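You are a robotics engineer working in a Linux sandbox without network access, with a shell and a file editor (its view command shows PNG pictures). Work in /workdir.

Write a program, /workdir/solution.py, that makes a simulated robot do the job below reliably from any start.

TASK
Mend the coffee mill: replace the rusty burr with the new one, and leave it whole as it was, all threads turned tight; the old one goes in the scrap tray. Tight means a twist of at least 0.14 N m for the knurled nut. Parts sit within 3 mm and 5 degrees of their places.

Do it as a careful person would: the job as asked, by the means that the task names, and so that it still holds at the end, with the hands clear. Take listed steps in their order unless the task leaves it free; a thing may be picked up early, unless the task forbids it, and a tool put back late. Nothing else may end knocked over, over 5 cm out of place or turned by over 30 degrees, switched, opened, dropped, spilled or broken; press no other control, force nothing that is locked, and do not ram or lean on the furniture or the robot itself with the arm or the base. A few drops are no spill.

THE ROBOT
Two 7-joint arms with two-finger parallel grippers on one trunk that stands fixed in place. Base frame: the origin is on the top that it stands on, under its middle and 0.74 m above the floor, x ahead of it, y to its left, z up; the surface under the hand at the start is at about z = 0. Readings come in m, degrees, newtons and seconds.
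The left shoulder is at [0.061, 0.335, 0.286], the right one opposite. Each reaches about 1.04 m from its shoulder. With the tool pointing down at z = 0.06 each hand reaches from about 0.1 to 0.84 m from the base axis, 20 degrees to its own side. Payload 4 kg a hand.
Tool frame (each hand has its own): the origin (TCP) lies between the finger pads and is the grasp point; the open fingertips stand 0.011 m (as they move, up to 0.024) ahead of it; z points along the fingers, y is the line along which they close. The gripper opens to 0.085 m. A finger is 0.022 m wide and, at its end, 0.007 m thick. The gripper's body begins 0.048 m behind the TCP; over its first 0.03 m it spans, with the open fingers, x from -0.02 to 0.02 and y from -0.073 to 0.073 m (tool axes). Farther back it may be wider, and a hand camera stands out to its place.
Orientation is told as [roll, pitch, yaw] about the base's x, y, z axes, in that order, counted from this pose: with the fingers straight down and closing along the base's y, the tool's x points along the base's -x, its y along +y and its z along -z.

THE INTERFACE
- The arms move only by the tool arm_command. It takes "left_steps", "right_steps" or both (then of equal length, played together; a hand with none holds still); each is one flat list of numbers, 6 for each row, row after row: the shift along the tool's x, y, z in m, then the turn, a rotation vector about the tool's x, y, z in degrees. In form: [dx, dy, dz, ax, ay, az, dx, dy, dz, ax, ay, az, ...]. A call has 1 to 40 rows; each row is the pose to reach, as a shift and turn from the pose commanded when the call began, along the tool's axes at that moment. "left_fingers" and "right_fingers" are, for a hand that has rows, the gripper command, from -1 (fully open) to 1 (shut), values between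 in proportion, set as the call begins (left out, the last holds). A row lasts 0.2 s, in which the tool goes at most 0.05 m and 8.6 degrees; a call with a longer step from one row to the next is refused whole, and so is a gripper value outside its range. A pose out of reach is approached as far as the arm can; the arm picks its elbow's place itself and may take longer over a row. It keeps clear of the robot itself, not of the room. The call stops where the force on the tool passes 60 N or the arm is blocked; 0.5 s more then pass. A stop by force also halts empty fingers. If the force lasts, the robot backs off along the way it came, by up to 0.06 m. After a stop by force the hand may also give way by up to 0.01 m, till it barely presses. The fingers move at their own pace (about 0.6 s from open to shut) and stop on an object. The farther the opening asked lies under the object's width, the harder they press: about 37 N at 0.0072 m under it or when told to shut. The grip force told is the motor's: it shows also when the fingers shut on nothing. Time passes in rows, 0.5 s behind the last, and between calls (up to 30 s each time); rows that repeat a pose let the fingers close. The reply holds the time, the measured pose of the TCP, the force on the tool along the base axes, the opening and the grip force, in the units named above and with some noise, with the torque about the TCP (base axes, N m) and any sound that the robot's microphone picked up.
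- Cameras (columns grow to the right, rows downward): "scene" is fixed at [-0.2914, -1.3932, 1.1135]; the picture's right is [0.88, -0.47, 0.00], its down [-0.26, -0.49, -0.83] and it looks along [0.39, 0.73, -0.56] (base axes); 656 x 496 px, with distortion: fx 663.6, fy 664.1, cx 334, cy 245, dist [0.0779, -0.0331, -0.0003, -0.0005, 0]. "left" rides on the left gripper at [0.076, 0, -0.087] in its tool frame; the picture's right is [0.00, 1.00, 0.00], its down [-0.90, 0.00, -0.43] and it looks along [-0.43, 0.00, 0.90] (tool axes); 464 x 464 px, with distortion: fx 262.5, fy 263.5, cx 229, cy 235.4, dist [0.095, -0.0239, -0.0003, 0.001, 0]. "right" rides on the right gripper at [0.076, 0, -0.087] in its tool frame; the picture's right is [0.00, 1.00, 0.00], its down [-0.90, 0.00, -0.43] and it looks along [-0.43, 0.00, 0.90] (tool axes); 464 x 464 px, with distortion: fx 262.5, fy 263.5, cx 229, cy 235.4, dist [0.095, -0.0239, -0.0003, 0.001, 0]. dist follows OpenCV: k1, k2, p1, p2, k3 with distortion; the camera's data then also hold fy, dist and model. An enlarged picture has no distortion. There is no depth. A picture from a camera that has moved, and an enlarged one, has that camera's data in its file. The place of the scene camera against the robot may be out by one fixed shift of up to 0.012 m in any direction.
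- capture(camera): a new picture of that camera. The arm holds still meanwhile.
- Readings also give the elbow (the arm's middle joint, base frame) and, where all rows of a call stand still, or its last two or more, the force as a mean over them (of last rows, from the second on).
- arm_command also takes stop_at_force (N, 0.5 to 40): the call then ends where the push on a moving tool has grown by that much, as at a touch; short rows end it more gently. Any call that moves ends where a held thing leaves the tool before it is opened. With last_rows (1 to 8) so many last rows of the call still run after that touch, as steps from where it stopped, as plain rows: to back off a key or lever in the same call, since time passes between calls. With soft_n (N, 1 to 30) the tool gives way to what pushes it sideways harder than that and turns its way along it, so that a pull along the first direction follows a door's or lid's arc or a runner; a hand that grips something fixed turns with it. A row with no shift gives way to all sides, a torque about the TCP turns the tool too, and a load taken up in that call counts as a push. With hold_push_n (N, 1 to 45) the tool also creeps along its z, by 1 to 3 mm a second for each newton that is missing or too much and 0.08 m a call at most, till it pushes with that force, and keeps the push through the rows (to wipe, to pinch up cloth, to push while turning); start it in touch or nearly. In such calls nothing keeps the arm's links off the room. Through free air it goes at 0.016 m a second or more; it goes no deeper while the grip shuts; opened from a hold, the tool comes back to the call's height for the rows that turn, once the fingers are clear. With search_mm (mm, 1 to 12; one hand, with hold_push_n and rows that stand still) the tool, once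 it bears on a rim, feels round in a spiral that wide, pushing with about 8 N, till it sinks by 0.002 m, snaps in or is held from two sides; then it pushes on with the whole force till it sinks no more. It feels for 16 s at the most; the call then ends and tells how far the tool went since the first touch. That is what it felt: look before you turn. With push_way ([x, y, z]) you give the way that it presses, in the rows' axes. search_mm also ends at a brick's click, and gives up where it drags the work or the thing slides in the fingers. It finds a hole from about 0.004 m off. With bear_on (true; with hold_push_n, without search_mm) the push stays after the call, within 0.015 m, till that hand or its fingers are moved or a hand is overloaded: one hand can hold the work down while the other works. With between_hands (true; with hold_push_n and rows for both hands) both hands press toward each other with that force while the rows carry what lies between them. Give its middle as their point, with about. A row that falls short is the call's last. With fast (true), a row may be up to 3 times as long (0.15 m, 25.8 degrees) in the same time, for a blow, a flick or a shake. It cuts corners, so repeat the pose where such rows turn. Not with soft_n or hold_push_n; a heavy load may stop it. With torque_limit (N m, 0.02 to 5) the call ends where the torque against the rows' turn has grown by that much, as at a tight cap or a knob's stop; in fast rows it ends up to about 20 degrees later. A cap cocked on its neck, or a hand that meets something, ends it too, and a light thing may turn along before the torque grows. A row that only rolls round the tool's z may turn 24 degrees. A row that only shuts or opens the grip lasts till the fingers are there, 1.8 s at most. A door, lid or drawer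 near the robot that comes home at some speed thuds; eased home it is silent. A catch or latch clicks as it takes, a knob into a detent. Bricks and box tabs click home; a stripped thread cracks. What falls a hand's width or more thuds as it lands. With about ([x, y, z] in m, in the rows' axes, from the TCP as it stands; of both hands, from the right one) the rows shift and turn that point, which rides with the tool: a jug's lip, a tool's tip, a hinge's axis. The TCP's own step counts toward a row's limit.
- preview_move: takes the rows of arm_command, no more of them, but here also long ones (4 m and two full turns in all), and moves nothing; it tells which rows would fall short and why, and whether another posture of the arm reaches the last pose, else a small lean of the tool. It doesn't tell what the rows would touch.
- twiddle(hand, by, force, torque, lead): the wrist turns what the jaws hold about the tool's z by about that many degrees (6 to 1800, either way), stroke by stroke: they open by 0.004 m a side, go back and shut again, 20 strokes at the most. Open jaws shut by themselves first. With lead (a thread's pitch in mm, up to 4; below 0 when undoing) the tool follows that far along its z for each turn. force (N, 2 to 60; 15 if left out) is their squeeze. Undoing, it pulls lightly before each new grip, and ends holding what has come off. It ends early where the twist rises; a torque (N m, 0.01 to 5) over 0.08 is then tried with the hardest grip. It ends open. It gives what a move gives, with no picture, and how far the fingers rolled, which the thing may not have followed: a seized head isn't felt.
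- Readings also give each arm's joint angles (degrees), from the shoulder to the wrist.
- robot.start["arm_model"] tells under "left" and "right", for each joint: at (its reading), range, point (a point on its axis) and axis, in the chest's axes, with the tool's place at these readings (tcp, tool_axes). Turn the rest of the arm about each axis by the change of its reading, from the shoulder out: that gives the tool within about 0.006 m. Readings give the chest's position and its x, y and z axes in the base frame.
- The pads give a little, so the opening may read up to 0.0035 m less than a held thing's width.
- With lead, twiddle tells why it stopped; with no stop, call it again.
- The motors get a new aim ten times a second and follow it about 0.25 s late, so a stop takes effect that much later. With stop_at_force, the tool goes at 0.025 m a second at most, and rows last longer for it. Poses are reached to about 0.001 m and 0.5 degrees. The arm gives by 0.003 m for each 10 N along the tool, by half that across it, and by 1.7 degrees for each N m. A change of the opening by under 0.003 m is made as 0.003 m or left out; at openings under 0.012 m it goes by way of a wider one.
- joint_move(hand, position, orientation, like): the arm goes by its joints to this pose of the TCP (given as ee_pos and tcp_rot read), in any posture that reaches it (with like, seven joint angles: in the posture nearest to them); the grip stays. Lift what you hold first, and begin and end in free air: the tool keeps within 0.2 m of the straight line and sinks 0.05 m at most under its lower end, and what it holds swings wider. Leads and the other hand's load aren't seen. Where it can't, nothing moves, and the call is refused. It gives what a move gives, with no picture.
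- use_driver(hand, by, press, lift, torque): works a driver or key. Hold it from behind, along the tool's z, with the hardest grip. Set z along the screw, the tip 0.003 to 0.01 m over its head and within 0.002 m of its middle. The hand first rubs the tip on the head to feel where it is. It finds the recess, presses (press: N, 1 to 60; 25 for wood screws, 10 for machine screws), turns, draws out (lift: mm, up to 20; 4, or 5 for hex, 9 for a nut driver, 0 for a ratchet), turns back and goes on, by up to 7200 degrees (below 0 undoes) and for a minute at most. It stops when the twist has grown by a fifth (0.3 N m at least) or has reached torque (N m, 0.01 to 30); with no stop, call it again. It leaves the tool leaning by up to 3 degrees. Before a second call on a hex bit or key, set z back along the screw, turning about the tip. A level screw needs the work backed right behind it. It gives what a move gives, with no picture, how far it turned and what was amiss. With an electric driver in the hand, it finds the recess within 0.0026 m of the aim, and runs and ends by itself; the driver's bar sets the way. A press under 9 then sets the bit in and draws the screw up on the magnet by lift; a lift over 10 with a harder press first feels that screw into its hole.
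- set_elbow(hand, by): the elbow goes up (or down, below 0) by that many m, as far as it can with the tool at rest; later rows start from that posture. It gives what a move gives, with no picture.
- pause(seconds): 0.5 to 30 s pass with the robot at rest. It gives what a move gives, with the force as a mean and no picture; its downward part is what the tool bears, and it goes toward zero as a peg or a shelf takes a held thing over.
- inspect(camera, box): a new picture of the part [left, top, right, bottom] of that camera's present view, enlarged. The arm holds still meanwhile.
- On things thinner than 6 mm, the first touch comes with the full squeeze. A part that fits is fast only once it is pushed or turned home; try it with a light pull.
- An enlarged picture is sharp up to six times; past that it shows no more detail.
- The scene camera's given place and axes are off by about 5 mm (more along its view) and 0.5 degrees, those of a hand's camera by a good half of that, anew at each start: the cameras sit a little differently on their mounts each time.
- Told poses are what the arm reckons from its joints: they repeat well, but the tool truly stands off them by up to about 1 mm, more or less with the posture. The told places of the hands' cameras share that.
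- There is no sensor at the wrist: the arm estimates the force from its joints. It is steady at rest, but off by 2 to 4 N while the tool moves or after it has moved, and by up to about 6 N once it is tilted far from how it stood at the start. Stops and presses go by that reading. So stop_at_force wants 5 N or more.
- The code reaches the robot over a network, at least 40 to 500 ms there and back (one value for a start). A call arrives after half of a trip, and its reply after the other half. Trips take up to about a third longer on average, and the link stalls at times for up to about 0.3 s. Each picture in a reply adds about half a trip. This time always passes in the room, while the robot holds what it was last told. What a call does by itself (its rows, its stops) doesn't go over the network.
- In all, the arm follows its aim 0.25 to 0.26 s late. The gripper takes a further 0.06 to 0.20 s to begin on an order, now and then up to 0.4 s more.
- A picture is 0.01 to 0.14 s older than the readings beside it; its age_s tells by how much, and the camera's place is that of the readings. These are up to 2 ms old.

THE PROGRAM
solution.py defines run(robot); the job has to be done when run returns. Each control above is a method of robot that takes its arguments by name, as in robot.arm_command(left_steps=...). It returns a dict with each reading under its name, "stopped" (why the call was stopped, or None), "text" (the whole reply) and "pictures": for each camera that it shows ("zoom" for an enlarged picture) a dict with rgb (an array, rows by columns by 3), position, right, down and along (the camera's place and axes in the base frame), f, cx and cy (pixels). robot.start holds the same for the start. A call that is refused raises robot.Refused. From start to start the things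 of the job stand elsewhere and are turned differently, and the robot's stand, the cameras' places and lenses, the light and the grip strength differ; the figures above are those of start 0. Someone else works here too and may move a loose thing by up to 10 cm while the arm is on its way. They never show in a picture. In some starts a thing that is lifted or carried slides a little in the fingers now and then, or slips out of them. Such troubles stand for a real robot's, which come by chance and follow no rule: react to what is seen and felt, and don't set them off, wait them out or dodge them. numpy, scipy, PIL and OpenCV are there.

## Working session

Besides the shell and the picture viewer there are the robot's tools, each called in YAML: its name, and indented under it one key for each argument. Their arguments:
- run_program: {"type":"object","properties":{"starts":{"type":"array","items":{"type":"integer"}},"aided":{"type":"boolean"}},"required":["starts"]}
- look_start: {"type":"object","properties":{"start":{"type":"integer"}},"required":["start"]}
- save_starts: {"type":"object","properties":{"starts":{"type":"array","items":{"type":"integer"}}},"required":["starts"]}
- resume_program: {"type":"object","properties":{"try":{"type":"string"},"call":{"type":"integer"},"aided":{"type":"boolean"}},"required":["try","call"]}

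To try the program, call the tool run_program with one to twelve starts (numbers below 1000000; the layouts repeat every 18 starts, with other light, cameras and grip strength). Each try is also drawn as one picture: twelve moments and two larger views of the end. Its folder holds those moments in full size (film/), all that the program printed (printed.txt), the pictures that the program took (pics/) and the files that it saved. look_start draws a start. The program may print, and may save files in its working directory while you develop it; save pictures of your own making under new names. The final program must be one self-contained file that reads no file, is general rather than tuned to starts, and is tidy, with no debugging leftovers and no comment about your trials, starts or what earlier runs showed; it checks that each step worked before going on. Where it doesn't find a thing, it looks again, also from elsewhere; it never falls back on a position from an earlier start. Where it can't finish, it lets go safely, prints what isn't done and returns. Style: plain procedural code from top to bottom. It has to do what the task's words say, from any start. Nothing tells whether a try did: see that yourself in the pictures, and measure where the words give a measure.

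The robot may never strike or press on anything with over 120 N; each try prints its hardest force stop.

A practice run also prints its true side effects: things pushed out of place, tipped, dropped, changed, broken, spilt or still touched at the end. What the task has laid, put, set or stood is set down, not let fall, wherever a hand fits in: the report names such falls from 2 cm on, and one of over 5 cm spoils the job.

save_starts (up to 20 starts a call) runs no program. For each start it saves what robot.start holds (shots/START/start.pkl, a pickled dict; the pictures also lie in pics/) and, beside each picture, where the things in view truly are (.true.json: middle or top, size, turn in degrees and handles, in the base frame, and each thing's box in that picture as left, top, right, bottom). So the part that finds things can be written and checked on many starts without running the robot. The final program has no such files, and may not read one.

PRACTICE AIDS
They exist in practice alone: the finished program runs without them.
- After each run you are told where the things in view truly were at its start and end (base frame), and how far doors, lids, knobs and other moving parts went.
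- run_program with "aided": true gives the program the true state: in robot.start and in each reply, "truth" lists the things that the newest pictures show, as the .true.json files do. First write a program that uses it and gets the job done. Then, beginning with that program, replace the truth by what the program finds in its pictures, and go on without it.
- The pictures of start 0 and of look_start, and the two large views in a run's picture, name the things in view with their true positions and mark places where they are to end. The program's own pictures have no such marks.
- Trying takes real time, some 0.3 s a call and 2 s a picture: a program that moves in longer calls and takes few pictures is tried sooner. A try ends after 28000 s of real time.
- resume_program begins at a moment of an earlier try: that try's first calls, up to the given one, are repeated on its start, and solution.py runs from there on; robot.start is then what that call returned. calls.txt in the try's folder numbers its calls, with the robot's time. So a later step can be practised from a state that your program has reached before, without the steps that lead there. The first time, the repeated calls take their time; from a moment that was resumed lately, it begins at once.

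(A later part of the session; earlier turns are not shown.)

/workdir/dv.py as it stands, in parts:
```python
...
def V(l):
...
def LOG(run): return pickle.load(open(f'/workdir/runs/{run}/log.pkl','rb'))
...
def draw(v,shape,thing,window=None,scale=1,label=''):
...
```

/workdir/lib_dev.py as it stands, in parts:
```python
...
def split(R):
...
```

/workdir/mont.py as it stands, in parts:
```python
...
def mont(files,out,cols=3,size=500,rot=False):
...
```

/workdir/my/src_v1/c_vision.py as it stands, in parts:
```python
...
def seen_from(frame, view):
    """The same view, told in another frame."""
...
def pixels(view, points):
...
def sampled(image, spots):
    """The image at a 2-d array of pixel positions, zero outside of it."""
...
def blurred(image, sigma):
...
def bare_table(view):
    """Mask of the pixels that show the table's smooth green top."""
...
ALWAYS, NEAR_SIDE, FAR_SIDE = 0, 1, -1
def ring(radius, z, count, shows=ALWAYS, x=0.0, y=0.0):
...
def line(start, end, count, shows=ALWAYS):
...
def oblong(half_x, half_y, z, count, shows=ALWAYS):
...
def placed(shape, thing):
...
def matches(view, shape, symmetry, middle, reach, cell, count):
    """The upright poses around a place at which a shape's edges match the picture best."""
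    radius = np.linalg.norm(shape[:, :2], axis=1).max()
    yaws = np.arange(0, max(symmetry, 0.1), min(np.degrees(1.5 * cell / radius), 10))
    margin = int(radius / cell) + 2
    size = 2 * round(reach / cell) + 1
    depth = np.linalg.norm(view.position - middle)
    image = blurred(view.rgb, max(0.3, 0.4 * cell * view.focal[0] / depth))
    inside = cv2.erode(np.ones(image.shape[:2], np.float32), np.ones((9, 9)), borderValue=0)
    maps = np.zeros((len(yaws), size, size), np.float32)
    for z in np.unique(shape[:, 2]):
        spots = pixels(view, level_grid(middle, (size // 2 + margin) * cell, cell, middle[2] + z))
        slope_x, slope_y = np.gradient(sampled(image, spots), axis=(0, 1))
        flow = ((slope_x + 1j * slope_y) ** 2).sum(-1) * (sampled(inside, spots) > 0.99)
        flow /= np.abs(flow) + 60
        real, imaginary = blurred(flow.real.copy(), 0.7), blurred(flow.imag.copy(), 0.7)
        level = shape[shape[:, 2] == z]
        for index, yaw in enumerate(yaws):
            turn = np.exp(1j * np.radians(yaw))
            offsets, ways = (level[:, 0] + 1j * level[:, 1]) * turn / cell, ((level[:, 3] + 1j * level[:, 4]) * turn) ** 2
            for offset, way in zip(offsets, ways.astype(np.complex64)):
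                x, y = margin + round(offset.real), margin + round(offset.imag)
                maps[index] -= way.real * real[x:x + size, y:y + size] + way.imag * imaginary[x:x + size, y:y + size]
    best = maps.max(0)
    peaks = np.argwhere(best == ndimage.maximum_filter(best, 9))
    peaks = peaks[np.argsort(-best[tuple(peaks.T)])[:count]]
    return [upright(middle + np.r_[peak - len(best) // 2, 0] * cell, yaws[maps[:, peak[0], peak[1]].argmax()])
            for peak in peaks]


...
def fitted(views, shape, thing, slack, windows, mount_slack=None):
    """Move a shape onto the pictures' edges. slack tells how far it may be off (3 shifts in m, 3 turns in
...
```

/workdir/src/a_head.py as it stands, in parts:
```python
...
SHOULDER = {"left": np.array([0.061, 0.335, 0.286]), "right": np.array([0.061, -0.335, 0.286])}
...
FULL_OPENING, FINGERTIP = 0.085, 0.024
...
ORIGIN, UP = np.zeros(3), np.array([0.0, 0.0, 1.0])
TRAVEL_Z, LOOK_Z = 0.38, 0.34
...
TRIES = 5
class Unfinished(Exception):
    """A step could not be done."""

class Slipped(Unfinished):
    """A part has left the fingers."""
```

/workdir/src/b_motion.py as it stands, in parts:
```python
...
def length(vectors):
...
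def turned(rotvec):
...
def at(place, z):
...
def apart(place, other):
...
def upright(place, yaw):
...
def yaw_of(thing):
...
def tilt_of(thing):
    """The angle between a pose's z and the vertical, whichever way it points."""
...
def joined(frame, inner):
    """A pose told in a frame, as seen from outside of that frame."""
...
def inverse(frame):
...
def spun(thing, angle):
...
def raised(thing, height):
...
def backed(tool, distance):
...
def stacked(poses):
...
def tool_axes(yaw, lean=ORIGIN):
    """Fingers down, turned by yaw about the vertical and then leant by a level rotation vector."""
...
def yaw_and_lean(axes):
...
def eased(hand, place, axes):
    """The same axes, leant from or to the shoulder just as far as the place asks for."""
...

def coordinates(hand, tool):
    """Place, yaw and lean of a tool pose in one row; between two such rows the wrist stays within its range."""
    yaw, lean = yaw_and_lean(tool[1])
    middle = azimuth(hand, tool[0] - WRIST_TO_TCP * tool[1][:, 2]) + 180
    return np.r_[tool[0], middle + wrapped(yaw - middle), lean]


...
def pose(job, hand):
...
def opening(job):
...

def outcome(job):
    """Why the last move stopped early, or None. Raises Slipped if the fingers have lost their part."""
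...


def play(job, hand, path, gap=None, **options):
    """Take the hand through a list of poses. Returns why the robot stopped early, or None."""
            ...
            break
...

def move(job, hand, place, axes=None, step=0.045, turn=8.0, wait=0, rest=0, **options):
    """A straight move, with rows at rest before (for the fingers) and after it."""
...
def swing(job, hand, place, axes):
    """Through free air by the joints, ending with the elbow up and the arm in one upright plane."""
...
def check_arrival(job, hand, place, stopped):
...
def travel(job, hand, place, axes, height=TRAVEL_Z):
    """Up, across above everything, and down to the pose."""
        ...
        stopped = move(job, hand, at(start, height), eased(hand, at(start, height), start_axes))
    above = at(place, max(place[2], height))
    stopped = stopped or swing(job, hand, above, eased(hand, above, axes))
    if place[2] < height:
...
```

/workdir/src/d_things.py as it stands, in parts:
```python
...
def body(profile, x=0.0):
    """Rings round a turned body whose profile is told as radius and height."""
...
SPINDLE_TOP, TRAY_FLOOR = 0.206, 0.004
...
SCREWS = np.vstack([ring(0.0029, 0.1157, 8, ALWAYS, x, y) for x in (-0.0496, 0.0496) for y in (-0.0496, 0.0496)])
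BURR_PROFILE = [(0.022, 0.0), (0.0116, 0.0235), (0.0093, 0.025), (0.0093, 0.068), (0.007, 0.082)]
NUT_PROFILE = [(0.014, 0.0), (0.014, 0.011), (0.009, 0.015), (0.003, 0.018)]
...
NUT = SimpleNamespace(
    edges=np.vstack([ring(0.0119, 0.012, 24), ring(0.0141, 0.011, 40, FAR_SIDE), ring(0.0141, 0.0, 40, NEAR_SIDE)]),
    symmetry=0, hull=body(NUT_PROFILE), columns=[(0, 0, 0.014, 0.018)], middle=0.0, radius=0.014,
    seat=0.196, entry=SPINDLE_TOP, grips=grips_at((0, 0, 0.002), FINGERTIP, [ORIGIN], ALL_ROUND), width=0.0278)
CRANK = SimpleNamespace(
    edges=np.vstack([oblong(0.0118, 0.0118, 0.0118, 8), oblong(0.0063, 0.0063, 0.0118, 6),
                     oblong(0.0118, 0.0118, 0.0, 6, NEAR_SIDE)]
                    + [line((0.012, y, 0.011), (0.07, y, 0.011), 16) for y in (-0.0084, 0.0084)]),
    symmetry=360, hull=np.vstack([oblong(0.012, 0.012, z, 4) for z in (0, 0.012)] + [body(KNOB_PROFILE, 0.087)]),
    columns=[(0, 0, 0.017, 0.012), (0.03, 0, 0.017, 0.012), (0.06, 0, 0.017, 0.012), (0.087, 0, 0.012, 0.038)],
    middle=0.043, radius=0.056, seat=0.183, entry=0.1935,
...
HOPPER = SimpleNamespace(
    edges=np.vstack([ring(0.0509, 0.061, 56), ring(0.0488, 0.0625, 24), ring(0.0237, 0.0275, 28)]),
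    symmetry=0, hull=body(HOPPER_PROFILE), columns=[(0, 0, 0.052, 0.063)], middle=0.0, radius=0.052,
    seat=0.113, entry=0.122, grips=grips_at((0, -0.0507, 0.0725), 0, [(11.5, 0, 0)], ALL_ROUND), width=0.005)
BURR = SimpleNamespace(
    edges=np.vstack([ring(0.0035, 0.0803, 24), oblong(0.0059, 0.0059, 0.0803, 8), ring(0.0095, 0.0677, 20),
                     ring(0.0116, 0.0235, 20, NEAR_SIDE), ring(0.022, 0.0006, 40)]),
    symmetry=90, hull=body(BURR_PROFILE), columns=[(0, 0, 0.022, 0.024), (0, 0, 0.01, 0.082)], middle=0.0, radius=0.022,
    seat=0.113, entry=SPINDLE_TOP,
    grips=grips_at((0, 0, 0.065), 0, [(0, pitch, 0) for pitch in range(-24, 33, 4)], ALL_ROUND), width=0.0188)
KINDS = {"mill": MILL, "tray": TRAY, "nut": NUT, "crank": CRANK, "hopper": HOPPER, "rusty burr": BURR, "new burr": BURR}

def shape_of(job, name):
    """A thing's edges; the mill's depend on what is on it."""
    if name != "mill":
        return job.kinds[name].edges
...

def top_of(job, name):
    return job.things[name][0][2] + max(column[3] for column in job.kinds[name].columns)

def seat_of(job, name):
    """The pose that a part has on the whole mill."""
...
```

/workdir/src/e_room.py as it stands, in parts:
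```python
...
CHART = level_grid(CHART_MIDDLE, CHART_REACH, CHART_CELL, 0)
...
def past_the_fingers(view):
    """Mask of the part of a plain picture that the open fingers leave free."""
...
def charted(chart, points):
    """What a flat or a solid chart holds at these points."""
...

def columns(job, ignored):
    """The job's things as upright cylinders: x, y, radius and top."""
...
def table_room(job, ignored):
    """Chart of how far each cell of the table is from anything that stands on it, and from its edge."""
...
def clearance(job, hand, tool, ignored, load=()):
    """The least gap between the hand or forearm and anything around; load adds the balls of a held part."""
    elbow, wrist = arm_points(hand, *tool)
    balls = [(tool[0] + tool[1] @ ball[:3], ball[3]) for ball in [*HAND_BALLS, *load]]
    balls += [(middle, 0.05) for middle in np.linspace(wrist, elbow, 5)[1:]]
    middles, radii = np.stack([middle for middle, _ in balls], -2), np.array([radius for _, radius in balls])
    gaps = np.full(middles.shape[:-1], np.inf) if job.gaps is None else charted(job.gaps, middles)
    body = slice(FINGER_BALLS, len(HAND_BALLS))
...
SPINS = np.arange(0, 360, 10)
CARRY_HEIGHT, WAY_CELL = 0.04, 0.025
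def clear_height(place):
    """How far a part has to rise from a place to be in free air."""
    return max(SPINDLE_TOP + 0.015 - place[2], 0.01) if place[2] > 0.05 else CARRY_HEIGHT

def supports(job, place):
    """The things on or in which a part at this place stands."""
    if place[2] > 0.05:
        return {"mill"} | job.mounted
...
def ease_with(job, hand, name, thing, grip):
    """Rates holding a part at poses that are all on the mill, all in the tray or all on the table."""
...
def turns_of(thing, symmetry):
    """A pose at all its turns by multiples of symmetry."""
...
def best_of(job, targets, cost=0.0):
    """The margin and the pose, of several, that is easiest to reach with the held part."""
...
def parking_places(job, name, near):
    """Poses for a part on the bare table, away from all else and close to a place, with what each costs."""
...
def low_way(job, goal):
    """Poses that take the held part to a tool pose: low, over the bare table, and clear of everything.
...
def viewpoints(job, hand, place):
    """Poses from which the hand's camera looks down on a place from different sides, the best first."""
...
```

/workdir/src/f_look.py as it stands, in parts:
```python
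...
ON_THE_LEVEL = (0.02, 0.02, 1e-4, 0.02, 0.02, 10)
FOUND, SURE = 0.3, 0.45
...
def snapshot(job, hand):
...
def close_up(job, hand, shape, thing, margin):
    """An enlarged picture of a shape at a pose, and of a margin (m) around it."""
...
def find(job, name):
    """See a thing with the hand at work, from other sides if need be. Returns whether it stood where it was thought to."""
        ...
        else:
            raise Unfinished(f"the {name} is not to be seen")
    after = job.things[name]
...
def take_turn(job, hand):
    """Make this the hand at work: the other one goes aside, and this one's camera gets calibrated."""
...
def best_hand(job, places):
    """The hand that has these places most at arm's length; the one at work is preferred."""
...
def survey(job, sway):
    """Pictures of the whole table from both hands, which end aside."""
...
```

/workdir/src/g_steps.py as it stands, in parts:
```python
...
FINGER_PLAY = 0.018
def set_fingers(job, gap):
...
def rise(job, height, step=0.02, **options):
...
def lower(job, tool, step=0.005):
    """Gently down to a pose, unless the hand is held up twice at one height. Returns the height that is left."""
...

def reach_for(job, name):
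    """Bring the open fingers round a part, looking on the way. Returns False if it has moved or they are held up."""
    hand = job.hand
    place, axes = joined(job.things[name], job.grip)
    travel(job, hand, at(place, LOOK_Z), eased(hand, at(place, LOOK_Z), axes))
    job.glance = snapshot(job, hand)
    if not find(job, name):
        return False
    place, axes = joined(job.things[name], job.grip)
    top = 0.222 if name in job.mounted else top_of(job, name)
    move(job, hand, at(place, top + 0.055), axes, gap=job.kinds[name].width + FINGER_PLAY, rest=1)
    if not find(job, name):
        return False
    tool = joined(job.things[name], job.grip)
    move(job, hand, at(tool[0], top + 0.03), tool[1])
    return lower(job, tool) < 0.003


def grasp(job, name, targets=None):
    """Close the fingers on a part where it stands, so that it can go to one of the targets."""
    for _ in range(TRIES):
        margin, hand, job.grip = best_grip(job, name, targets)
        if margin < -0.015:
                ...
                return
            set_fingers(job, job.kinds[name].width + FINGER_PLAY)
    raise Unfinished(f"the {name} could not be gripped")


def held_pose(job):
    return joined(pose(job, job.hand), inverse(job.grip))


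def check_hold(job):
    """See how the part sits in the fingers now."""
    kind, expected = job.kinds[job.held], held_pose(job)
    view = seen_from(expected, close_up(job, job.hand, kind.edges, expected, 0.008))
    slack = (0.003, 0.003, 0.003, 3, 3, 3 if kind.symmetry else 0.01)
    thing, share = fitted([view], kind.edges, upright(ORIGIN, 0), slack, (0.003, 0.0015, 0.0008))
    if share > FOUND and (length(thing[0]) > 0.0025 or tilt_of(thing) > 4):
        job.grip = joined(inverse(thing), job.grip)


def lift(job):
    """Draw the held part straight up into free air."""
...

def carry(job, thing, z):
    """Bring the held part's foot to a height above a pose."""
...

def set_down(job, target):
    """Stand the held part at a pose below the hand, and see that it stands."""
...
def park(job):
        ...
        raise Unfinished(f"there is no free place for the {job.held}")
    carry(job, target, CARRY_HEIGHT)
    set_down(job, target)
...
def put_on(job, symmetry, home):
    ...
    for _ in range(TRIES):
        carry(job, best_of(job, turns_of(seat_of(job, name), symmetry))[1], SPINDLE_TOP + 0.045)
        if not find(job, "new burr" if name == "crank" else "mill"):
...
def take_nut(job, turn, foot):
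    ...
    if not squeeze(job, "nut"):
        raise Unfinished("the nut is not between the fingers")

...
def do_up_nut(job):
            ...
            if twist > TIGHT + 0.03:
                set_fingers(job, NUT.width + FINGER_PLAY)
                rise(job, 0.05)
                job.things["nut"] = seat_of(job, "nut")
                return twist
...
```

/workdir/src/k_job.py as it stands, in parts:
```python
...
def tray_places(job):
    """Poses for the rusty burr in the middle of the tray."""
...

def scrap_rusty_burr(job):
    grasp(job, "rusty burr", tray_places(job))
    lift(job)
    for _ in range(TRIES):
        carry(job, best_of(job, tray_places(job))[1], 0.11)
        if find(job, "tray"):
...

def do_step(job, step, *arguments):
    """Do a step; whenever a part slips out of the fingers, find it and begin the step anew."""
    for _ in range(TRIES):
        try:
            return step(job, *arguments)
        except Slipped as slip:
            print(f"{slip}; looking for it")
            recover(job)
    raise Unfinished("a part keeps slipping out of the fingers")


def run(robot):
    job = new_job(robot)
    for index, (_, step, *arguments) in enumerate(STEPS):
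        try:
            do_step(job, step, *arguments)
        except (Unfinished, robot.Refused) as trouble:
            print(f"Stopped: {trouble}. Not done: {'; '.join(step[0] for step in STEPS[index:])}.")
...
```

View /workdir/my/a.png

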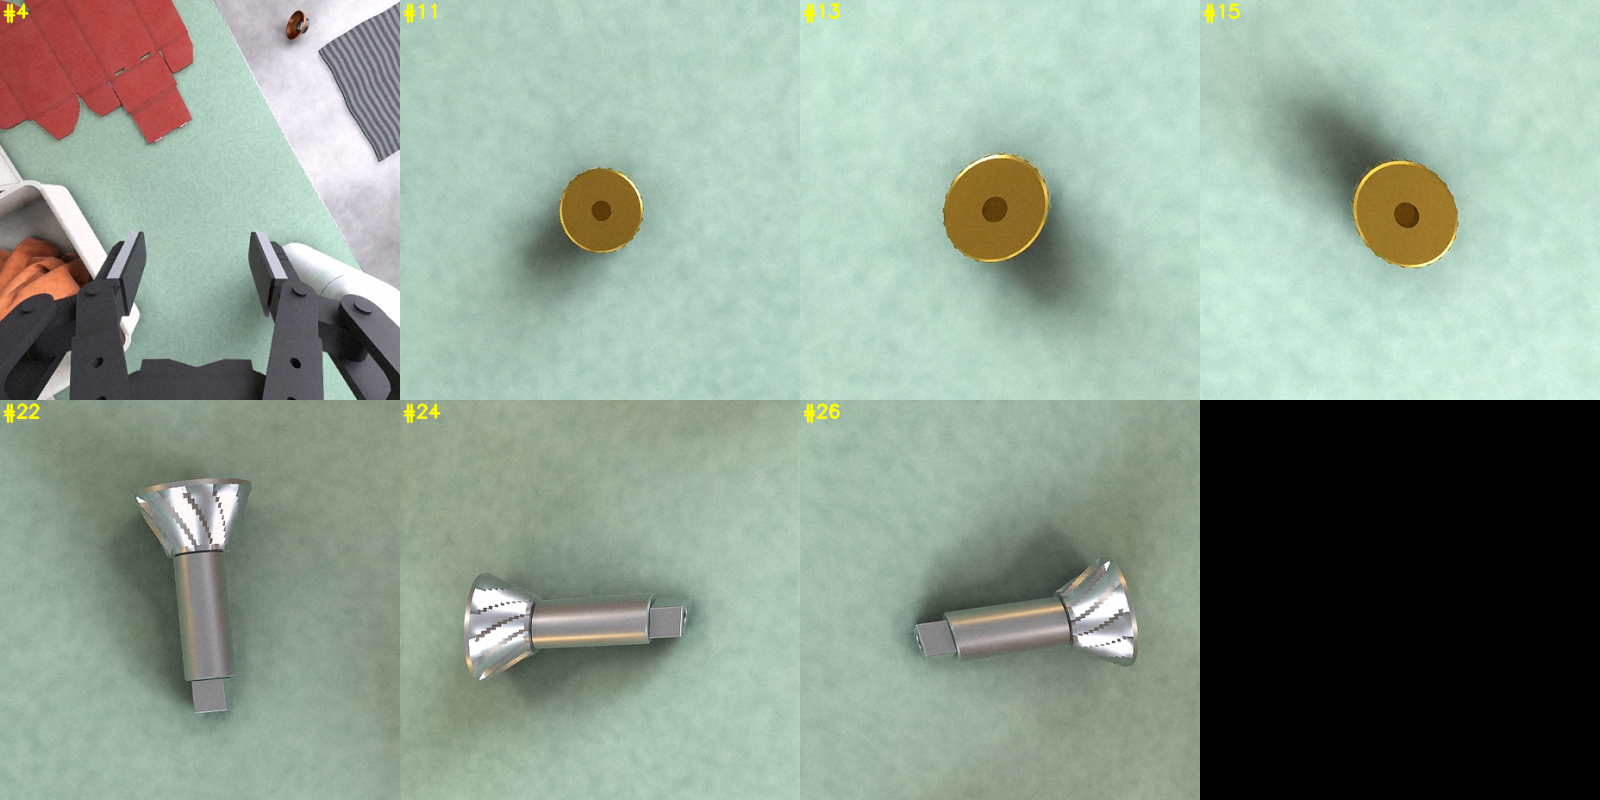

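```bash
cd /workdir && python - <<'EOF'
def sub(f,a,b,cnt=1):
    s=open(f).read(); assert a in s,(f,a); open(f,'w').write(s.replace(a,b,cnt))
def between(f,a,b,new):
    s=open(f).read(); i=s.index(a); j=s.index(b,i) if b else len(s); open(f,'w').write(s[:i]+new+s[j:])
sub('src/a_head.py','''class Slipped(Unfinished):
    """A part has left the fingers."""''','''class Lost(Exception):
    """The named thing has left the fingers, or is not where it was."""''')
b='src/b_motion.py'
between(b,'def outcome','def play','''def held_pose(job):
    return joined(pose(job, job.hand), inverse(job.grip))


def outcome(job):
    """Why the last move stopped early, or None. Raises Lost if the fingers have lost their part."""
    name = job.held
    if name and (opening(job) < 0.002 or "left the tool" in str(job.reply["stopped"])):
        job.things[name], job.held = held_pose(job), None
        raise Lost(name)
    return job.reply["stopped"]


''')
sub(b,'''def coordinates(''','''def above(hand, tool):
    """A pose high above a tool pose, leaning little, so that the camera sees what is below."""
    yaw, lean = yaw_and_lean(tool[1])
    place = at(tool[0], LOOK_Z)
    return place, eased(hand, place, tool_axes(yaw, lean * min(1, 16 / (length(lean) + 1e-9))))


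def coordinates(''')
sub(b,'''    above = at(place, max(place[2], height))
    stopped = stopped or swing(job, hand, above, eased(hand, above, axes))''','''    high = at(place, max(place[2], height))
    stopped = stopped or swing(job, hand, high, eased(hand, high, axes))''')
d='src/d_things.py'
between(d,'BURR_PROFILE =','MILL =','''BURR_PROFILE = [(0.022, 0.0), (0.022, 0.002), (0.0116, 0.0235), (0.0095, 0.0245), (0.0095, 0.0677), (0.0068, 0.0803)]
NUT_PROFILE = [(0.0141, 0.0), (0.0141, 0.0115), (0.0119, 0.012), (0.009, 0.0155), (0.005, 0.0173), (0.0005, 0.018)]
HOPPER_PROFILE = [(0.0245, 0.0), (0.0245, 0.027), (0.039, 0.038), (0.048, 0.05), (0.051, 0.062)]
KNOB_PROFILE = [(0.0065, 0.011), (0.0052, 0.016), (0.0095, 0.0225), (0.0118, 0.029), (0.0095, 0.035), (0.004, 0.0378)]
KNOB_X = 0.087

''')
sub(d,'body(KNOB_PROFILE, 0.087)','body(KNOB_PROFILE, KNOB_X)'); sub(d,'(0.087, 0, 0.012, 0.038)','(KNOB_X, 0, 0.012, 0.038)')
sub(d,'''

def shape_of''','''

# ---------------------------------------------------------------- how a part that has fallen may lie
# Each such rest counts as a kind of thing with a level frame of its own. righted is the pose in which it is let go
# when it is turned over; from there it settles the right way up, or into the next rest on the way to that.

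def tipped(hull, rotvec):
    """The pose in which a hull, turned by a rotation vector, touches the table with its middle above the origin."""
    points = hull[:, :3] @ turned(rotvec).T
    return -at((points.min(0) + points.max(0)) / 2, points[:, 2].min()), turned(rotvec)


def flanks(profile, side, x=0.0):
    """The two outlines of a turned body that lie toward a side and away from it."""
    corners = [np.array([(x, 0, z) + sign * radius * np.array(side) for radius, z in profile]) for sign in (-1, 1)]
    return np.vstack([line(one, other, int(length(other - one) / 0.0025)) for row in corners for one, other in zip(row, row[1:])])


def fingertips_low(tool, gap):
    """The height of the fingertips' lowest corner."""
    return tool[0][2] + FINGERTIP * tool[1][2, 2] - np.abs(tool[1][2, :2]) @ (0.011, gap / 2 + 0.007)


def rest_of(part, tipping, edges, hold, width, righting, leans, yaw=0, symmetry=360):
    """A part tipped by a rotation vector. Its edges and the point to hold are told in its own frame; the tool,
    at a yaw, leans against the righting turn by one of the leans."""
    frame = tipped(part.hull, tipping)
    hull, edges = placed(part.hull, frame), placed(np.vstack(edges), frame)
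    edges = edges[(edges[:, 6] == ALWAYS) | (edges[:, 6] * np.cross(edges[:, 3:6], frame[1][:, 2])[:, 2] > 0.3)]
    edges[:, 6] = ALWAYS
    radius, pivot = length(hull[:, :2]).max(), np.array(righting) / length(righting)
    grips = [backed((frame[0] + frame[1] @ hold, tool_axes(yaw + half, -lean * pivot)), FINGERTIP - 0.007)
             for half in (0, 180) for lean in leans]
    return SimpleNamespace(
        edges=edges, symmetry=symmetry, hull=hull, columns=[(0, 0, radius, hull[:, 2].max())], middle=0.0, radius=radius,
        grips=stacked([raised(grip, max(0.002 - fingertips_low(grip, width), 0)) for grip in grips]), width=width,
        righted=tipped(hull, righting))


def crank_on_its_side(side):
    corners = [(x, side * 0.0118, z) for x, z in ((-0.0118, 0), (0.0118, 0), (0.0118, 0.0118), (-0.0118, 0.0118))]
    edges = [line(corners[index - 1], corners[index], 6) for index in range(4)] + [flanks(KNOB_PROFILE, (1, 0, 0), KNOB_X)]
    edges += [line((0.013, side * 0.0084, z), (0.08, side * 0.0084, z), 16) for z in (0.007, 0.011)]
    return rest_of(CRANK, (side * 82, 0, 0), edges, (KNOB_X, 0, 0.029), 0.0236, (-side * 64, 0, 0), range(0, 41, 8), 90)


LYING_BURR = rest_of(
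    BURR, (0, 100.4, 0),
    [flanks(BURR_PROFILE[:5], (0, 1, 0)), line((-0.006, -0.006, 0.0803), (-0.006, 0.006, 0.0803), 5)]
    + [ring(radius, z, count, NEAR_SIDE) for radius, z, count in ((0.022, 0, 40), (0.011, 0.024, 20), (0.0095, 0.0677, 20))],
    (0, 0, 0.052), BURR.width, (0, -88, 0), range(-24, 49, 8))
RESTS = {
    "nut": [
        rest_of(NUT, (0, 90, 0), [flanks(NUT_PROFILE, (0, 1, 0))] + [ring(0.0141, z, 32, NEAR_SIDE) for z in (0, 0.0115)],
                (0, 0, 0.008), NUT.width, (0, -66, 0), range(0, 41, 8)),
        rest_of(NUT, (0, 180, 0), [ring(0.0141, 0, 32), ring(0.0032, 0, 32)],
                (0, 0, 0.006), NUT.width, (0, -90, 0), (32, 40, 48, 56), symmetry=0)],
    "crank": [
        crank_on_its_side(1), crank_on_its_side(-1),
        rest_of(CRANK, (0, 165, 0), [oblong(0.0118, 0.0118, 0, 8), oblong(0.0063, 0.0063, 0, 6)]
                + [line((0.014, y, 0.007), (0.085, y, 0.007), 16) for y in (-0.0084, 0.0084)],
                (0.07, 0, 0.006), 0.0168, (42, 0, 0), (0,))],
    "hopper": [
        rest_of(HOPPER, (0, 66, 0), [flanks(HOPPER_PROFILE, (0, 1, 0)), ring(0.0509, 0.062, 56), ring(0.0245, 0, 36, NEAR_SIDE)],
                (0, 0, 0.011), 0.049, (0, -48, 0), (-12, -6, 0)),
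        rest_of(HOPPER, (0, 180, 0), [ring(0.0509, 0.06, 48), ring(0.0245, 0, 32), ring(0.015, 0, 24)],
                (0, 0, 0.012), 0.049, (0, -108, 0), (40, 48, 56), symmetry=0)],
    "rusty burr": [LYING_BURR],
    "new burr": [LYING_BURR],
}


def shape_of''')
between(d,'def top_of','def seat_of','''def is_upright(job, name):
    return job.kinds[name] is KINDS[name]


''')
c='src/c_vision.py'
sub(c,'''    for z in np.unique(shape[:, 2]):''','''    heights = np.round(shape[:, 2] / (2 * cell))
    for height in np.unique(heights):
        level = shape[heights == height]
        z = level[:, 2].mean()''')
sub(c,'''        level = shape[shape[:, 2] == z]
''','')
e='src/e_room.py'
sub(e,'''    balls += [(middle, 0.05) for middle in np.linspace(wrist, elbow, 5)[1:]]
''','''    balls += [(middle, 0.05) for middle in np.linspace(wrist, elbow, 5)[1:]]
    balls += [(elbow + share * (SHOULDER[hand] - elbow), 0.05) for share in (0.2, 0.4, 0.6)]
''')
sub(e,'hand or forearm','hand or arm')
sub(e,'if place[2] > 0.05 else CARRY','if place[2] > 0.1 else CARRY'); sub(e,'    if place[2] > 0.05:','    if place[2] > 0.1:')
sub(e,'''def columns(''','''def hidden(job, view, ignored):
    """Chart of where the table is known to lie behind something in a view."""
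    blocked, known = np.zeros(CHART.shape[:2], bool), columns(job, ignored)
    for z in np.arange(0.02, 0.3, 0.02):
        points = CHART + (view.position - CHART) * z / view.position[2]
        blocked |= charted(job.gaps, points) < 0.008
        for x, y, radius, top in known:
            blocked |= (apart(points, np.array([x, y, 0])) < radius + 0.008) & (z < top + 0.02)
    return blocked


def columns(''')
f='src/f_look.py'
sub(f,'raise Unfinished(f"the {name} is not to be seen")','raise Lost(name)')
g='src/g_steps.py'
between(g,'def reach_for','def grasp','''def reach_for(job, name):
    """Bring the open fingers round a part, looking on the way. Returns False if it has moved or they are held up."""
    hand = job.hand
    travel(job, hand, *above(hand, joined(job.things[name], job.grip)))
    job.glance = snapshot(job, hand)
    if not find(job, name):
        return False
    move(job, hand, *backed(joined(job.things[name], job.grip), 0.08), gap=job.kinds[name].width + FINGER_PLAY, rest=1)
    if is_upright(job, name) and not find(job, name):
        return False
    tool = joined(job.things[name], job.grip)
    move(job, hand, *backed(tool, 0.045))
    return lower(job, tool) < 0.003


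def draw_back(job, name):
    """Open the fingers round a part and draw them off it."""
    set_fingers(job, job.kinds[name].width + FINGER_PLAY)
    move(job, job.hand, *backed(pose(job, job.hand), 0.075), step=0.02)


''')
between(g,'''            set_fingers(job, job.kinds[name].width + FINGER_PLAY)
    raise''','def lift','''            draw_back(job, name)
    raise Unfinished(f"the {name} could not be gripped")


def check_hold(job):
    """See how the part sits in the fingers now."""
    if not is_upright(job, job.held):
        return
    kind, expected = job.kinds[job.held], held_pose(job)
    view = seen_from(expected, close_up(job, job.hand, kind.edges, expected, 0.008))
    slack = (0.003, 0.003, 0.003, 3, 3, 3 if kind.symmetry else 0.01)
    thing, share = fitted([view], kind.edges, upright(ORIGIN, 0), slack, (0.003, 0.0015, 0.0008))
    if share > FOUND and (length(thing[0]) > 0.0025 or tilt_of(thing) > 4):
        job.grip = joined(inverse(thing), job.grip)


''')
between(g,'def carry','def set_down','''def carry(job, thing):
    """Bring the held part to a pose."""
    place, axes = joined(thing, job.grip)
    goal = place, eased(job.hand, place, axes)
    way = low_way(job, goal)
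    if way:
        check_arrival(job, job.hand, place, play(job, job.hand, way))
    else:
        travel(job, job.hand, *goal)


def release(job, height):
    """Let go of the held part, whose foot is at that height."""
    name, thing = job.held, held_pose(job)
    job.things[name], job.held = upright(at(thing[0], height), yaw_of(thing)), None
    draw_back(job, name)


''')
sub(g,'carry(job, target, CARRY_HEIGHT)','carry(job, raised(target, CARRY_HEIGHT))')
sub(g,'carry(job, best_of(job, turns_of(seat_of(job, name), symmetry))[1], SPINDLE_TOP + 0.045)','carry(job, raised(best_of(job, turns_of(seat_of(job, name), symmetry))[1], SPINDLE_TOP + 0.045 - kind.seat))')
sub(g,'raise Unfinished("the nut is not between the fingers")','raise Lost("nut")')
sub(g,'''                set_fingers(job, NUT.width + FINGER_PLAY)
                rise(job, 0.05)
''','''                draw_back(job, "nut")
''')
k='src/k_job.py'
sub(k,'carry(job, best_of(job, tray_places(job))[1], 0.11)','carry(job, raised(best_of(job, tray_places(job))[1], CARRY_HEIGHT))')
sub(k,'''def scrap_rusty_burr(job):
''','''def scrap_rusty_burr(job):
    if "tray" in supports(job, job.things["rusty burr"][0]):
        return
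''')
between(k,'def do_step','def run','''def do_step(job, step, *arguments):
    """Do a step; whenever a part gets lost, find it, stand it up and begin the step anew."""
    lost = None
    for _ in range(TRIES):
        try:
            if lost:
                recover(job, lost)
            return step(job, *arguments)
        except Lost as loss:
            lost = str(loss)
            if job.held or lost not in RESTS:
                break
            print(f"The {lost} has slipped away; looking for it.")
    raise Unfinished(f"the {lost} is lost")


''')
EOF
cat > src/h_fallen.py <<'EOF'


# ---------------------------------------------------------------- parts that have fallen

def strange_places(job, name, views):
    """Places at which the table was bare before and is covered in all the views that should show it."""
    bare, seen = np.zeros((2,) + CHART.shape[:2], bool)
    for view in views:
        spots = pixels(view, CHART + 0.005 * UP)
        bare |= sampled(bare_table(view), spots) > 0.5
        seen |= (sampled(past_the_fingers(view), spots) > 0.5) & ~hidden(job, view, {name})
    patches = blurred((seen & ~bare & (table_room(job, {name}) > 0.005)).astype(np.float32), 1.5)
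    return list(CHART[(patches == ndimage.maximum_filter(patches, 9)) & (patches > 0.17)])


def views_of(job, place, radius):
    """Plain and enlarged pictures of a place from two sides."""
    take_turn(job, best_hand(job, [place]))
    set_fingers(job, FULL_OPENING)
    plain, enlarged = [], []
    for tool in viewpoints(job, job.hand, place)[:2]:
        travel(job, job.hand, *tool, height=LOOK_Z)
        plain.append(snapshot(job, job.hand))
        enlarged.append(close_up(job, job.hand, ring(radius, 0.01, 12), upright(place, 0), 0.0))
    return plain, enlarged


def best_rest(views, kinds, place, reach):
    """The share of edges found, the kind and the pose of whichever kind best fits the views around a place."""
    fits = [(0.0, None, None)]
    for kind in kinds:
        for view in views:
            for start in matches(view, kind.edges, kind.symmetry, place, reach + kind.middle, 0.0015, 2):
                thing, share = fitted(views, kind.edges, start, ON_THE_LEVEL, (0.003, 0.0015, 0.001))
                fits.append((share, kind, upright(at(thing[0], place[2]), yaw_of(thing))))
    return max(fits, key=lambda fit: fit[0])


def search(job, name):
    """Find a lost part and how it lies: on the spindle, in the tray, or wherever the table is newly covered."""
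    near, kinds = job.things[name][0], [KINDS[name]] + RESTS[name]
    size = max(kind.radius for kind in kinds)
    views, visited, surveyed, place = [], [], False, at(near, 0)
    for _ in range(14):
        plain, enlarged = views_of(job, place, size + 0.045)
        views += plain
        visited.append(place)
        share, kind, thing = best_rest(enlarged, kinds, place, 0.04)
        if share > SURE:
            job.kinds[name], job.things[name], job.glance = kind, thing, plain[0]
            return
        while True:
            places = strange_places(job, name, views) + [raised(job.things["tray"], TRAY_FLOOR)[0]]
            places = [place for place in places if min(length(place - other) for other in visited) > 0.025]
            if places or surveyed:
                break
            views, surveyed = views + survey(job, 0), True
        if not places:
            break
        place = min(places, key=lambda place: apart(place, near))
    raise Unfinished(f"the {name} is nowhere to be seen")


def turn_over(job, name):
    """Take a fallen part, turn it toward the upright, and let it settle on a free place."""
    kind, found = job.kinds[name], job.things[name]
    if not kind.symmetry:
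        job.things[name] = max((spun(found, spin) for spin in SPINS),
                               key=lambda thing: ease_with(job, job.hand, name, thing, kind.grips).max())
    places, cost = parking_places(job, name, found[0])
    targets = joined(places, kind.righted)
    grasp(job, name, targets)
    lift(job)
    margin, target = best_of(job, targets, cost)
    if margin < -0.005:
        raise Unfinished(f"there is no room to turn the {name} over")
    carry(job, raised(target, CARRY_HEIGHT))
    tool = joined(target, job.grip)
    lower(job, raised(tool, max(0.002 - fingertips_low(tool, kind.width + FINGER_PLAY), 0)))
    release(job, 0.0)
    move(job, job.hand, *above(job.hand, pose(job, job.hand)))


def recover(job, name):
    """Find a lost part and, unless it is scrap, stand it the right way up."""
    job.mounted.discard(name)
    draw_back(job, name)
    for _ in range(TRIES):
        search(job, name)
        if is_upright(job, name) or name == "rusty burr":
            return
        turn_over(job, name)
    raise Unfinished(f"the {name} does not stand up")
EOF
cat > t7.py <<'EOF'
from dv import *
import time
cases=[('023_start12','crank'),('024_start5','nut'),('024_start5','new burr')]
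ims=[]
for run,name in cases:
    L=[l for l in LOG(run) if l['tag']==('rest',name) and l['call']=='inspect']
    vs=[V(l) for l in L[:2]]; t=[v for k,v in L[0]['truth'].items() if name.split()[-1] in k and (name!='new burr' or k==name)][0]; place=at(t['centre'],0)+[0.005,-0.005,0]
    t0=time.time(); F=[best_rest(vs,[k],place,0.02) for k in [KINDS[name]]+RESTS[name]]
    print(name,t['centre'],[(round(f[0],2),np.round(f[2][0],3).tolist(),round(yaw_of(f[2]))) for f in F],time.time()-t0)
    s,k,th=max(F,key=lambda f:f[0]); ims+=[draw(v,k.edges,th,label=name) for v in vs]
mont.mont(ims,'my/a.png',3,460)
EOF
python t7.py
```

```text
crank [0.371, -0.447, 0.013] [(np.float32(0.29), [0.41, -0.426, 0.0], -166), (np.float32(0.41), [0.373, -0.442, 0.0], 25), (np.float32(0.38), [0.391, -0.434, 0.0], -163), (np.float32(0.25), [0.373, -0.438, 0.0], 13)] 1.7772777080535889
nut [0.26, -0.372, 0.009] [(np.float32(0.39), [0.26, -0.373, 0.0], 0), (np.float32(0.33), [0.257, -0.377, 0.0], -117), (np.float32(0.99), [0.259, -0.373, 0.0], 0)] 0.4533214569091797
new burr [1.022, 0.274, 0.014] [(np.float32(0.27), [1.03, 0.26, 0.0], 62), (np.float32(0.76), [1.024, 0.273, 0.0], -178)] 0.5987944602966309
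```

```bash
cd /workdir && ls && wc -l src/*.py && cat build.sh && cat src/a_head.py src/b_motion.py
```

```text
body.py
build.sh
cal.py
data.py
dv.py
geo.py
lib_dev.py
mont.py
my
pics
runs
shots
solution.py
src
start0
t1.py
t2.py
t3.py
t4.py
t5.py
t6.py
t7.py
   29 src/a_head.py
  220 src/b_motion.py
  185 src/c_vision.py
  153 src/d_things.py
  216 src/e_room.py
  202 src/f_look.py
  221 src/g_steps.py
   93 src/h_fallen.py
   99 src/k_job.py
  123 src/z_dev.py
 1541 total
#!/bin/bash
# ./build.sh | ./build.sh final | ./build.sh 'RESUME=(run,call,lambda S:S[k:])'
cd /workdir
if [ "$1" = final ]; then cat src/[a-y]_*.py > solution.py; else cat src/[a-z]_*.py > solution.py; 
python - "$1" <<'PY'
import sys,os
a=sys.argv[1]
if os.path.isfile(a): a=open(a).read()
s=open('solution.py').read(); open('solution.py','w').write(s.replace('#RESUME_HERE',a))
PY
fi
python -c "import ast;ast.parse(open('solution.py').read())" && wc -l solution.py
"""Mend the coffee mill: nut, crank and hopper off, burrs swapped, all put back and the nut turned tight."""
from types import SimpleNamespace

import cv2
import numpy as np
from scipy import ndimage, sparse, spatial
from scipy.sparse.csgraph import dijkstra
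from scipy.spatial.transform import Rotation

# ---------------------------------------------------------------- the robot (m, degrees)

HANDS = ("left", "right")
SHOULDER = {"left": np.array([0.061, 0.335, 0.286]), "right": np.array([0.061, -0.335, 0.286])}
UPPER_ARM, FOREARM, WRIST_TO_TCP = 0.421, 0.314, 0.309
FULL_OPENING, FINGERTIP = 0.085, 0.024
FINGERS_DOWN = np.diag([-1.0, 1.0, -1.0])
ORIGIN, UP = np.zeros(3), np.array([0.0, 0.0, 1.0])
TRAVEL_Z, LOOK_Z = 0.38, 0.34
EASY = 0.03
TRIES = 5


class Unfinished(Exception):
    """A step could not be done."""


class Lost(Exception):
    """The named thing has left the fingers, or is not where it was."""


# ---------------------------------------------------------------- poses
# A pose is a pair of place and axes. Most of these functions also take whole arrays of poses.

def length(vectors):
    return np.linalg.norm(vectors, axis=-1)


def turned(rotvec):
    rotvec = np.array(rotvec, float)
    return Rotation.from_rotvec(rotvec.reshape(-1, 3), degrees=True).as_matrix().reshape(rotvec.shape + (3,))


def rotvec_of(matrix):
    return Rotation.from_matrix(matrix).as_rotvec(degrees=True)


def heading(angle):
    return np.stack([np.cos(np.radians(angle)), np.sin(np.radians(angle)), 0.0 * angle], -1)


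def wrapped(angle, period=360.0):
    return (angle + period / 2) % period - period / 2


def at(place, z):
    return np.array([place[0], place[1], z])


def apart(place, other):
    return length((place - other)[..., :2])


def upright(place, yaw):
    return np.array(place, float), turned(np.multiply.outer(yaw, UP))


def yaw_of(thing):
    return np.degrees(np.arctan2(thing[1][..., 1, 0], thing[1][..., 0, 0]))


def tilt_of(thing):
    """The angle between a pose's z and the vertical, whichever way it points."""
    return np.degrees(np.arccos(np.minimum(np.abs(thing[1][..., 2, 2]), 1)))


def joined(frame, inner):
    """A pose told in a frame, as seen from outside of that frame."""
    return frame[0] + (frame[1] @ inner[0][..., None])[..., 0], frame[1] @ inner[1]


def inverse(frame):
    return -frame[1].T @ frame[0], frame[1].T


def spun(thing, angle):
    return joined(thing, upright(ORIGIN, angle))


def raised(thing, height):
    return thing[0] + height * UP, thing[1]


def backed(tool, distance):
    return tool[0] - distance * tool[1][..., 2], tool[1]


def stacked(poses):
    return np.array([place for place, _ in poses]), np.array([axes for _, axes in poses])


def azimuth(hand, place):
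    return np.degrees(np.arctan2(place[..., 1] - SHOULDER[hand][1], place[..., 0] - SHOULDER[hand][0]))


def tool_axes(yaw, lean=ORIGIN):
    """Fingers down, turned by yaw about the vertical and then leant by a level rotation vector."""
    return turned(lean) @ turned(np.multiply.outer(yaw, UP)) @ FINGERS_DOWN


def yaw_and_lean(axes):
    pivot = np.cross(-UP, axes[..., 2])
    lean = pivot * (np.degrees(np.arctan2(length(pivot), -axes[..., 2, 2])) / (length(pivot) + 1e-9))[..., None]
    level = turned(-lean) @ axes
    return np.degrees(np.arctan2(-level[..., 1, 0], -level[..., 0, 0])), lean


def wrist_turn(hand, place, axes):
    """The tool's yaw against the arm's plane: 180 has the camera outside, 0 and 360 are past the wrist's end."""
    return (yaw_and_lean(axes)[0] - azimuth(hand, place - WRIST_TO_TCP * axes[..., 2])) % 360


def arm_points(hand, place, axes):
    """Elbow and wrist of the arm with its elbow up."""
    shoulder, wrist = SHOULDER[hand], place - WRIST_TO_TCP * axes[..., 2]
    span = length(wrist - shoulder)[..., None]
    along = (wrist - shoulder) / span
    across = UP - along * along[..., 2:]
    foot = np.clip((UPPER_ARM ** 2 - FOREARM ** 2 + span ** 2) / (2 * span), 0, UPPER_ARM)
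    return shoulder + foot * along + np.sqrt(UPPER_ARM ** 2 - foot ** 2) * across / length(across)[..., None], wrist


def overreach(hand, place, axes):
    """How far (m) a pose lies outside of what the arm reaches with ease; below 0 inside."""
    elbow, wrist = arm_points(hand, place, axes)
    span = length(wrist - SHOULDER[hand])
    bend = np.degrees(np.arccos(np.clip(np.sum((wrist - elbow) * axes[..., 2], -1) / length(wrist - elbow), -1, 1)))
    return np.max([span - 0.710, 0.265 - span, 0.17 - apart(wrist, SHOULDER[hand]), (bend - 108) * 0.004], 0)


def eased(hand, place, axes):
    """The same axes, leant from or to the shoulder just as far as the place asks for."""
    leant = turned(np.outer(sorted(range(-30, 51, 2), key=abs), heading(azimuth(hand, place) - 90))) @ axes
    return leant[np.maximum(overreach(hand, place, leant), 0).argmin()]


def above(hand, tool):
    """A pose high above a tool pose, leaning little, so that the camera sees what is below."""
    yaw, lean = yaw_and_lean(tool[1])
    place = at(tool[0], LOOK_Z)
    return place, eased(hand, place, tool_axes(yaw, lean * min(1, 16 / (length(lean) + 1e-9))))


def coordinates(hand, tool):
    """Place, yaw and lean of a tool pose in one row; between two such rows the wrist stays within its range."""
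    yaw, lean = yaw_and_lean(tool[1])
    middle = azimuth(hand, tool[0] - WRIST_TO_TCP * tool[1][:, 2]) + 180
    return np.r_[tool[0], middle + wrapped(yaw - middle), lean]


def tool_at(rows):
    return rows[..., :3], tool_axes(rows[..., 3], rows[..., 4:])


def path_between(hand, start, goal, step=0.045, turn=8.0):
    """Poses on a straight line."""
    first, last = coordinates(hand, start), coordinates(hand, goal)
    count = int(max(length((last - first)[:3]) / step, length((last - first)[3:]) / turn)) + 1
    return [tool_at(row) for row in np.linspace(first, last, count + 1)[1:]]


# ---------------------------------------------------------------- moves

def pose(job, hand):
    turn = Rotation.from_euler("xyz", job.reply[hand + "_tcp_rot"], degrees=True).as_matrix()
    return np.array(job.reply[hand + "_ee_pos"]), turn @ FINGERS_DOWN


def opening(job):
    return job.reply[job.hand + "_opening"]


def held_pose(job):
    return joined(pose(job, job.hand), inverse(job.grip))


def outcome(job):
    """Why the last move stopped early, or None. Raises Lost if the fingers have lost their part."""
    name = job.held
    if name and (opening(job) < 0.002 or "left the tool" in str(job.reply["stopped"])):
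        job.things[name], job.held = held_pose(job), None
        raise Lost(name)
    return job.reply["stopped"]


def play(job, hand, path, gap=None, **options):
    """Take the hand through a list of poses. Returns why the robot stopped early, or None."""
    if gap is not None:
        options[hand + "_fingers"] = float(np.clip(1 - 2 * gap / FULL_OPENING, -1, 1))
    for first in range(0, len(path), 40):
        place, axes = pose(job, hand)
        rows = [np.r_[(aim[0] - place) @ axes, rotvec_of(axes.T @ aim[1])] for aim in path[first:first + 40]]
        job.reply = job.robot.arm_command(**{hand + "_steps": np.ravel(rows).tolist()}, **options)
        if job.reply["stopped"]:
            break
    return outcome(job)


def move(job, hand, place, axes=None, step=0.045, turn=8.0, wait=0, rest=0, **options):
    """A straight move, with rows at rest before (for the fingers) and after it."""
    start = pose(job, hand)
    path = path_between(hand, start, (place, start[1] if axes is None else axes), step, turn)
    return play(job, hand, [start] * wait + path + path[-1:] * rest, **options)


def swing(job, hand, place, axes):
    """Through free air by the joints, ending with the elbow up and the arm in one upright plane."""
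    elbow, wrist = arm_points(hand, place, axes)
    bearing = azimuth(hand, wrist)
    slopes = [np.degrees(np.arctan2(link @ heading(bearing), link[2]))
              for link in (elbow - SHOULDER[hand], wrist - elbow, axes[:, 2])]
    mirror = 1 if hand == "right" else -1
    joints = [mirror * bearing, slopes[0], 0, slopes[1] - slopes[0], 0, (slopes[2] - slopes[1]) % 360,
              mirror * (wrist_turn(hand, place, axes) - 180)]
    angles = Rotation.from_matrix(axes @ FINGERS_DOWN).as_euler("xyz", degrees=True)
    try:
        job.reply = job.robot.joint_move(hand=hand, position=place.tolist(), orientation=angles.tolist(),
                                         like=[float(joint) for joint in joints])
    except job.robot.Refused:
        return move(job, hand, place, axes)
    return outcome(job)


def check_arrival(job, hand, place, stopped):
    if stopped or length(pose(job, hand)[0] - place) > 0.02:
        raise Unfinished(f"the {hand} hand did not get to {np.round(place, 3)}: {stopped}")


def travel(job, hand, place, axes, height=TRAVEL_Z):
    """Up, across above everything, and down to the pose."""
    start, start_axes = pose(job, hand)
    stopped = None
    if start[2] < height - 0.01:
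        stopped = move(job, hand, at(start, height), eased(hand, at(start, height), start_axes))
    high = at(place, max(place[2], height))
    stopped = stopped or swing(job, hand, high, eased(hand, high, axes))
    if place[2] < height:
        stopped = stopped or move(job, hand, place, axes)
    check_arrival(job, hand, place, stopped)
```

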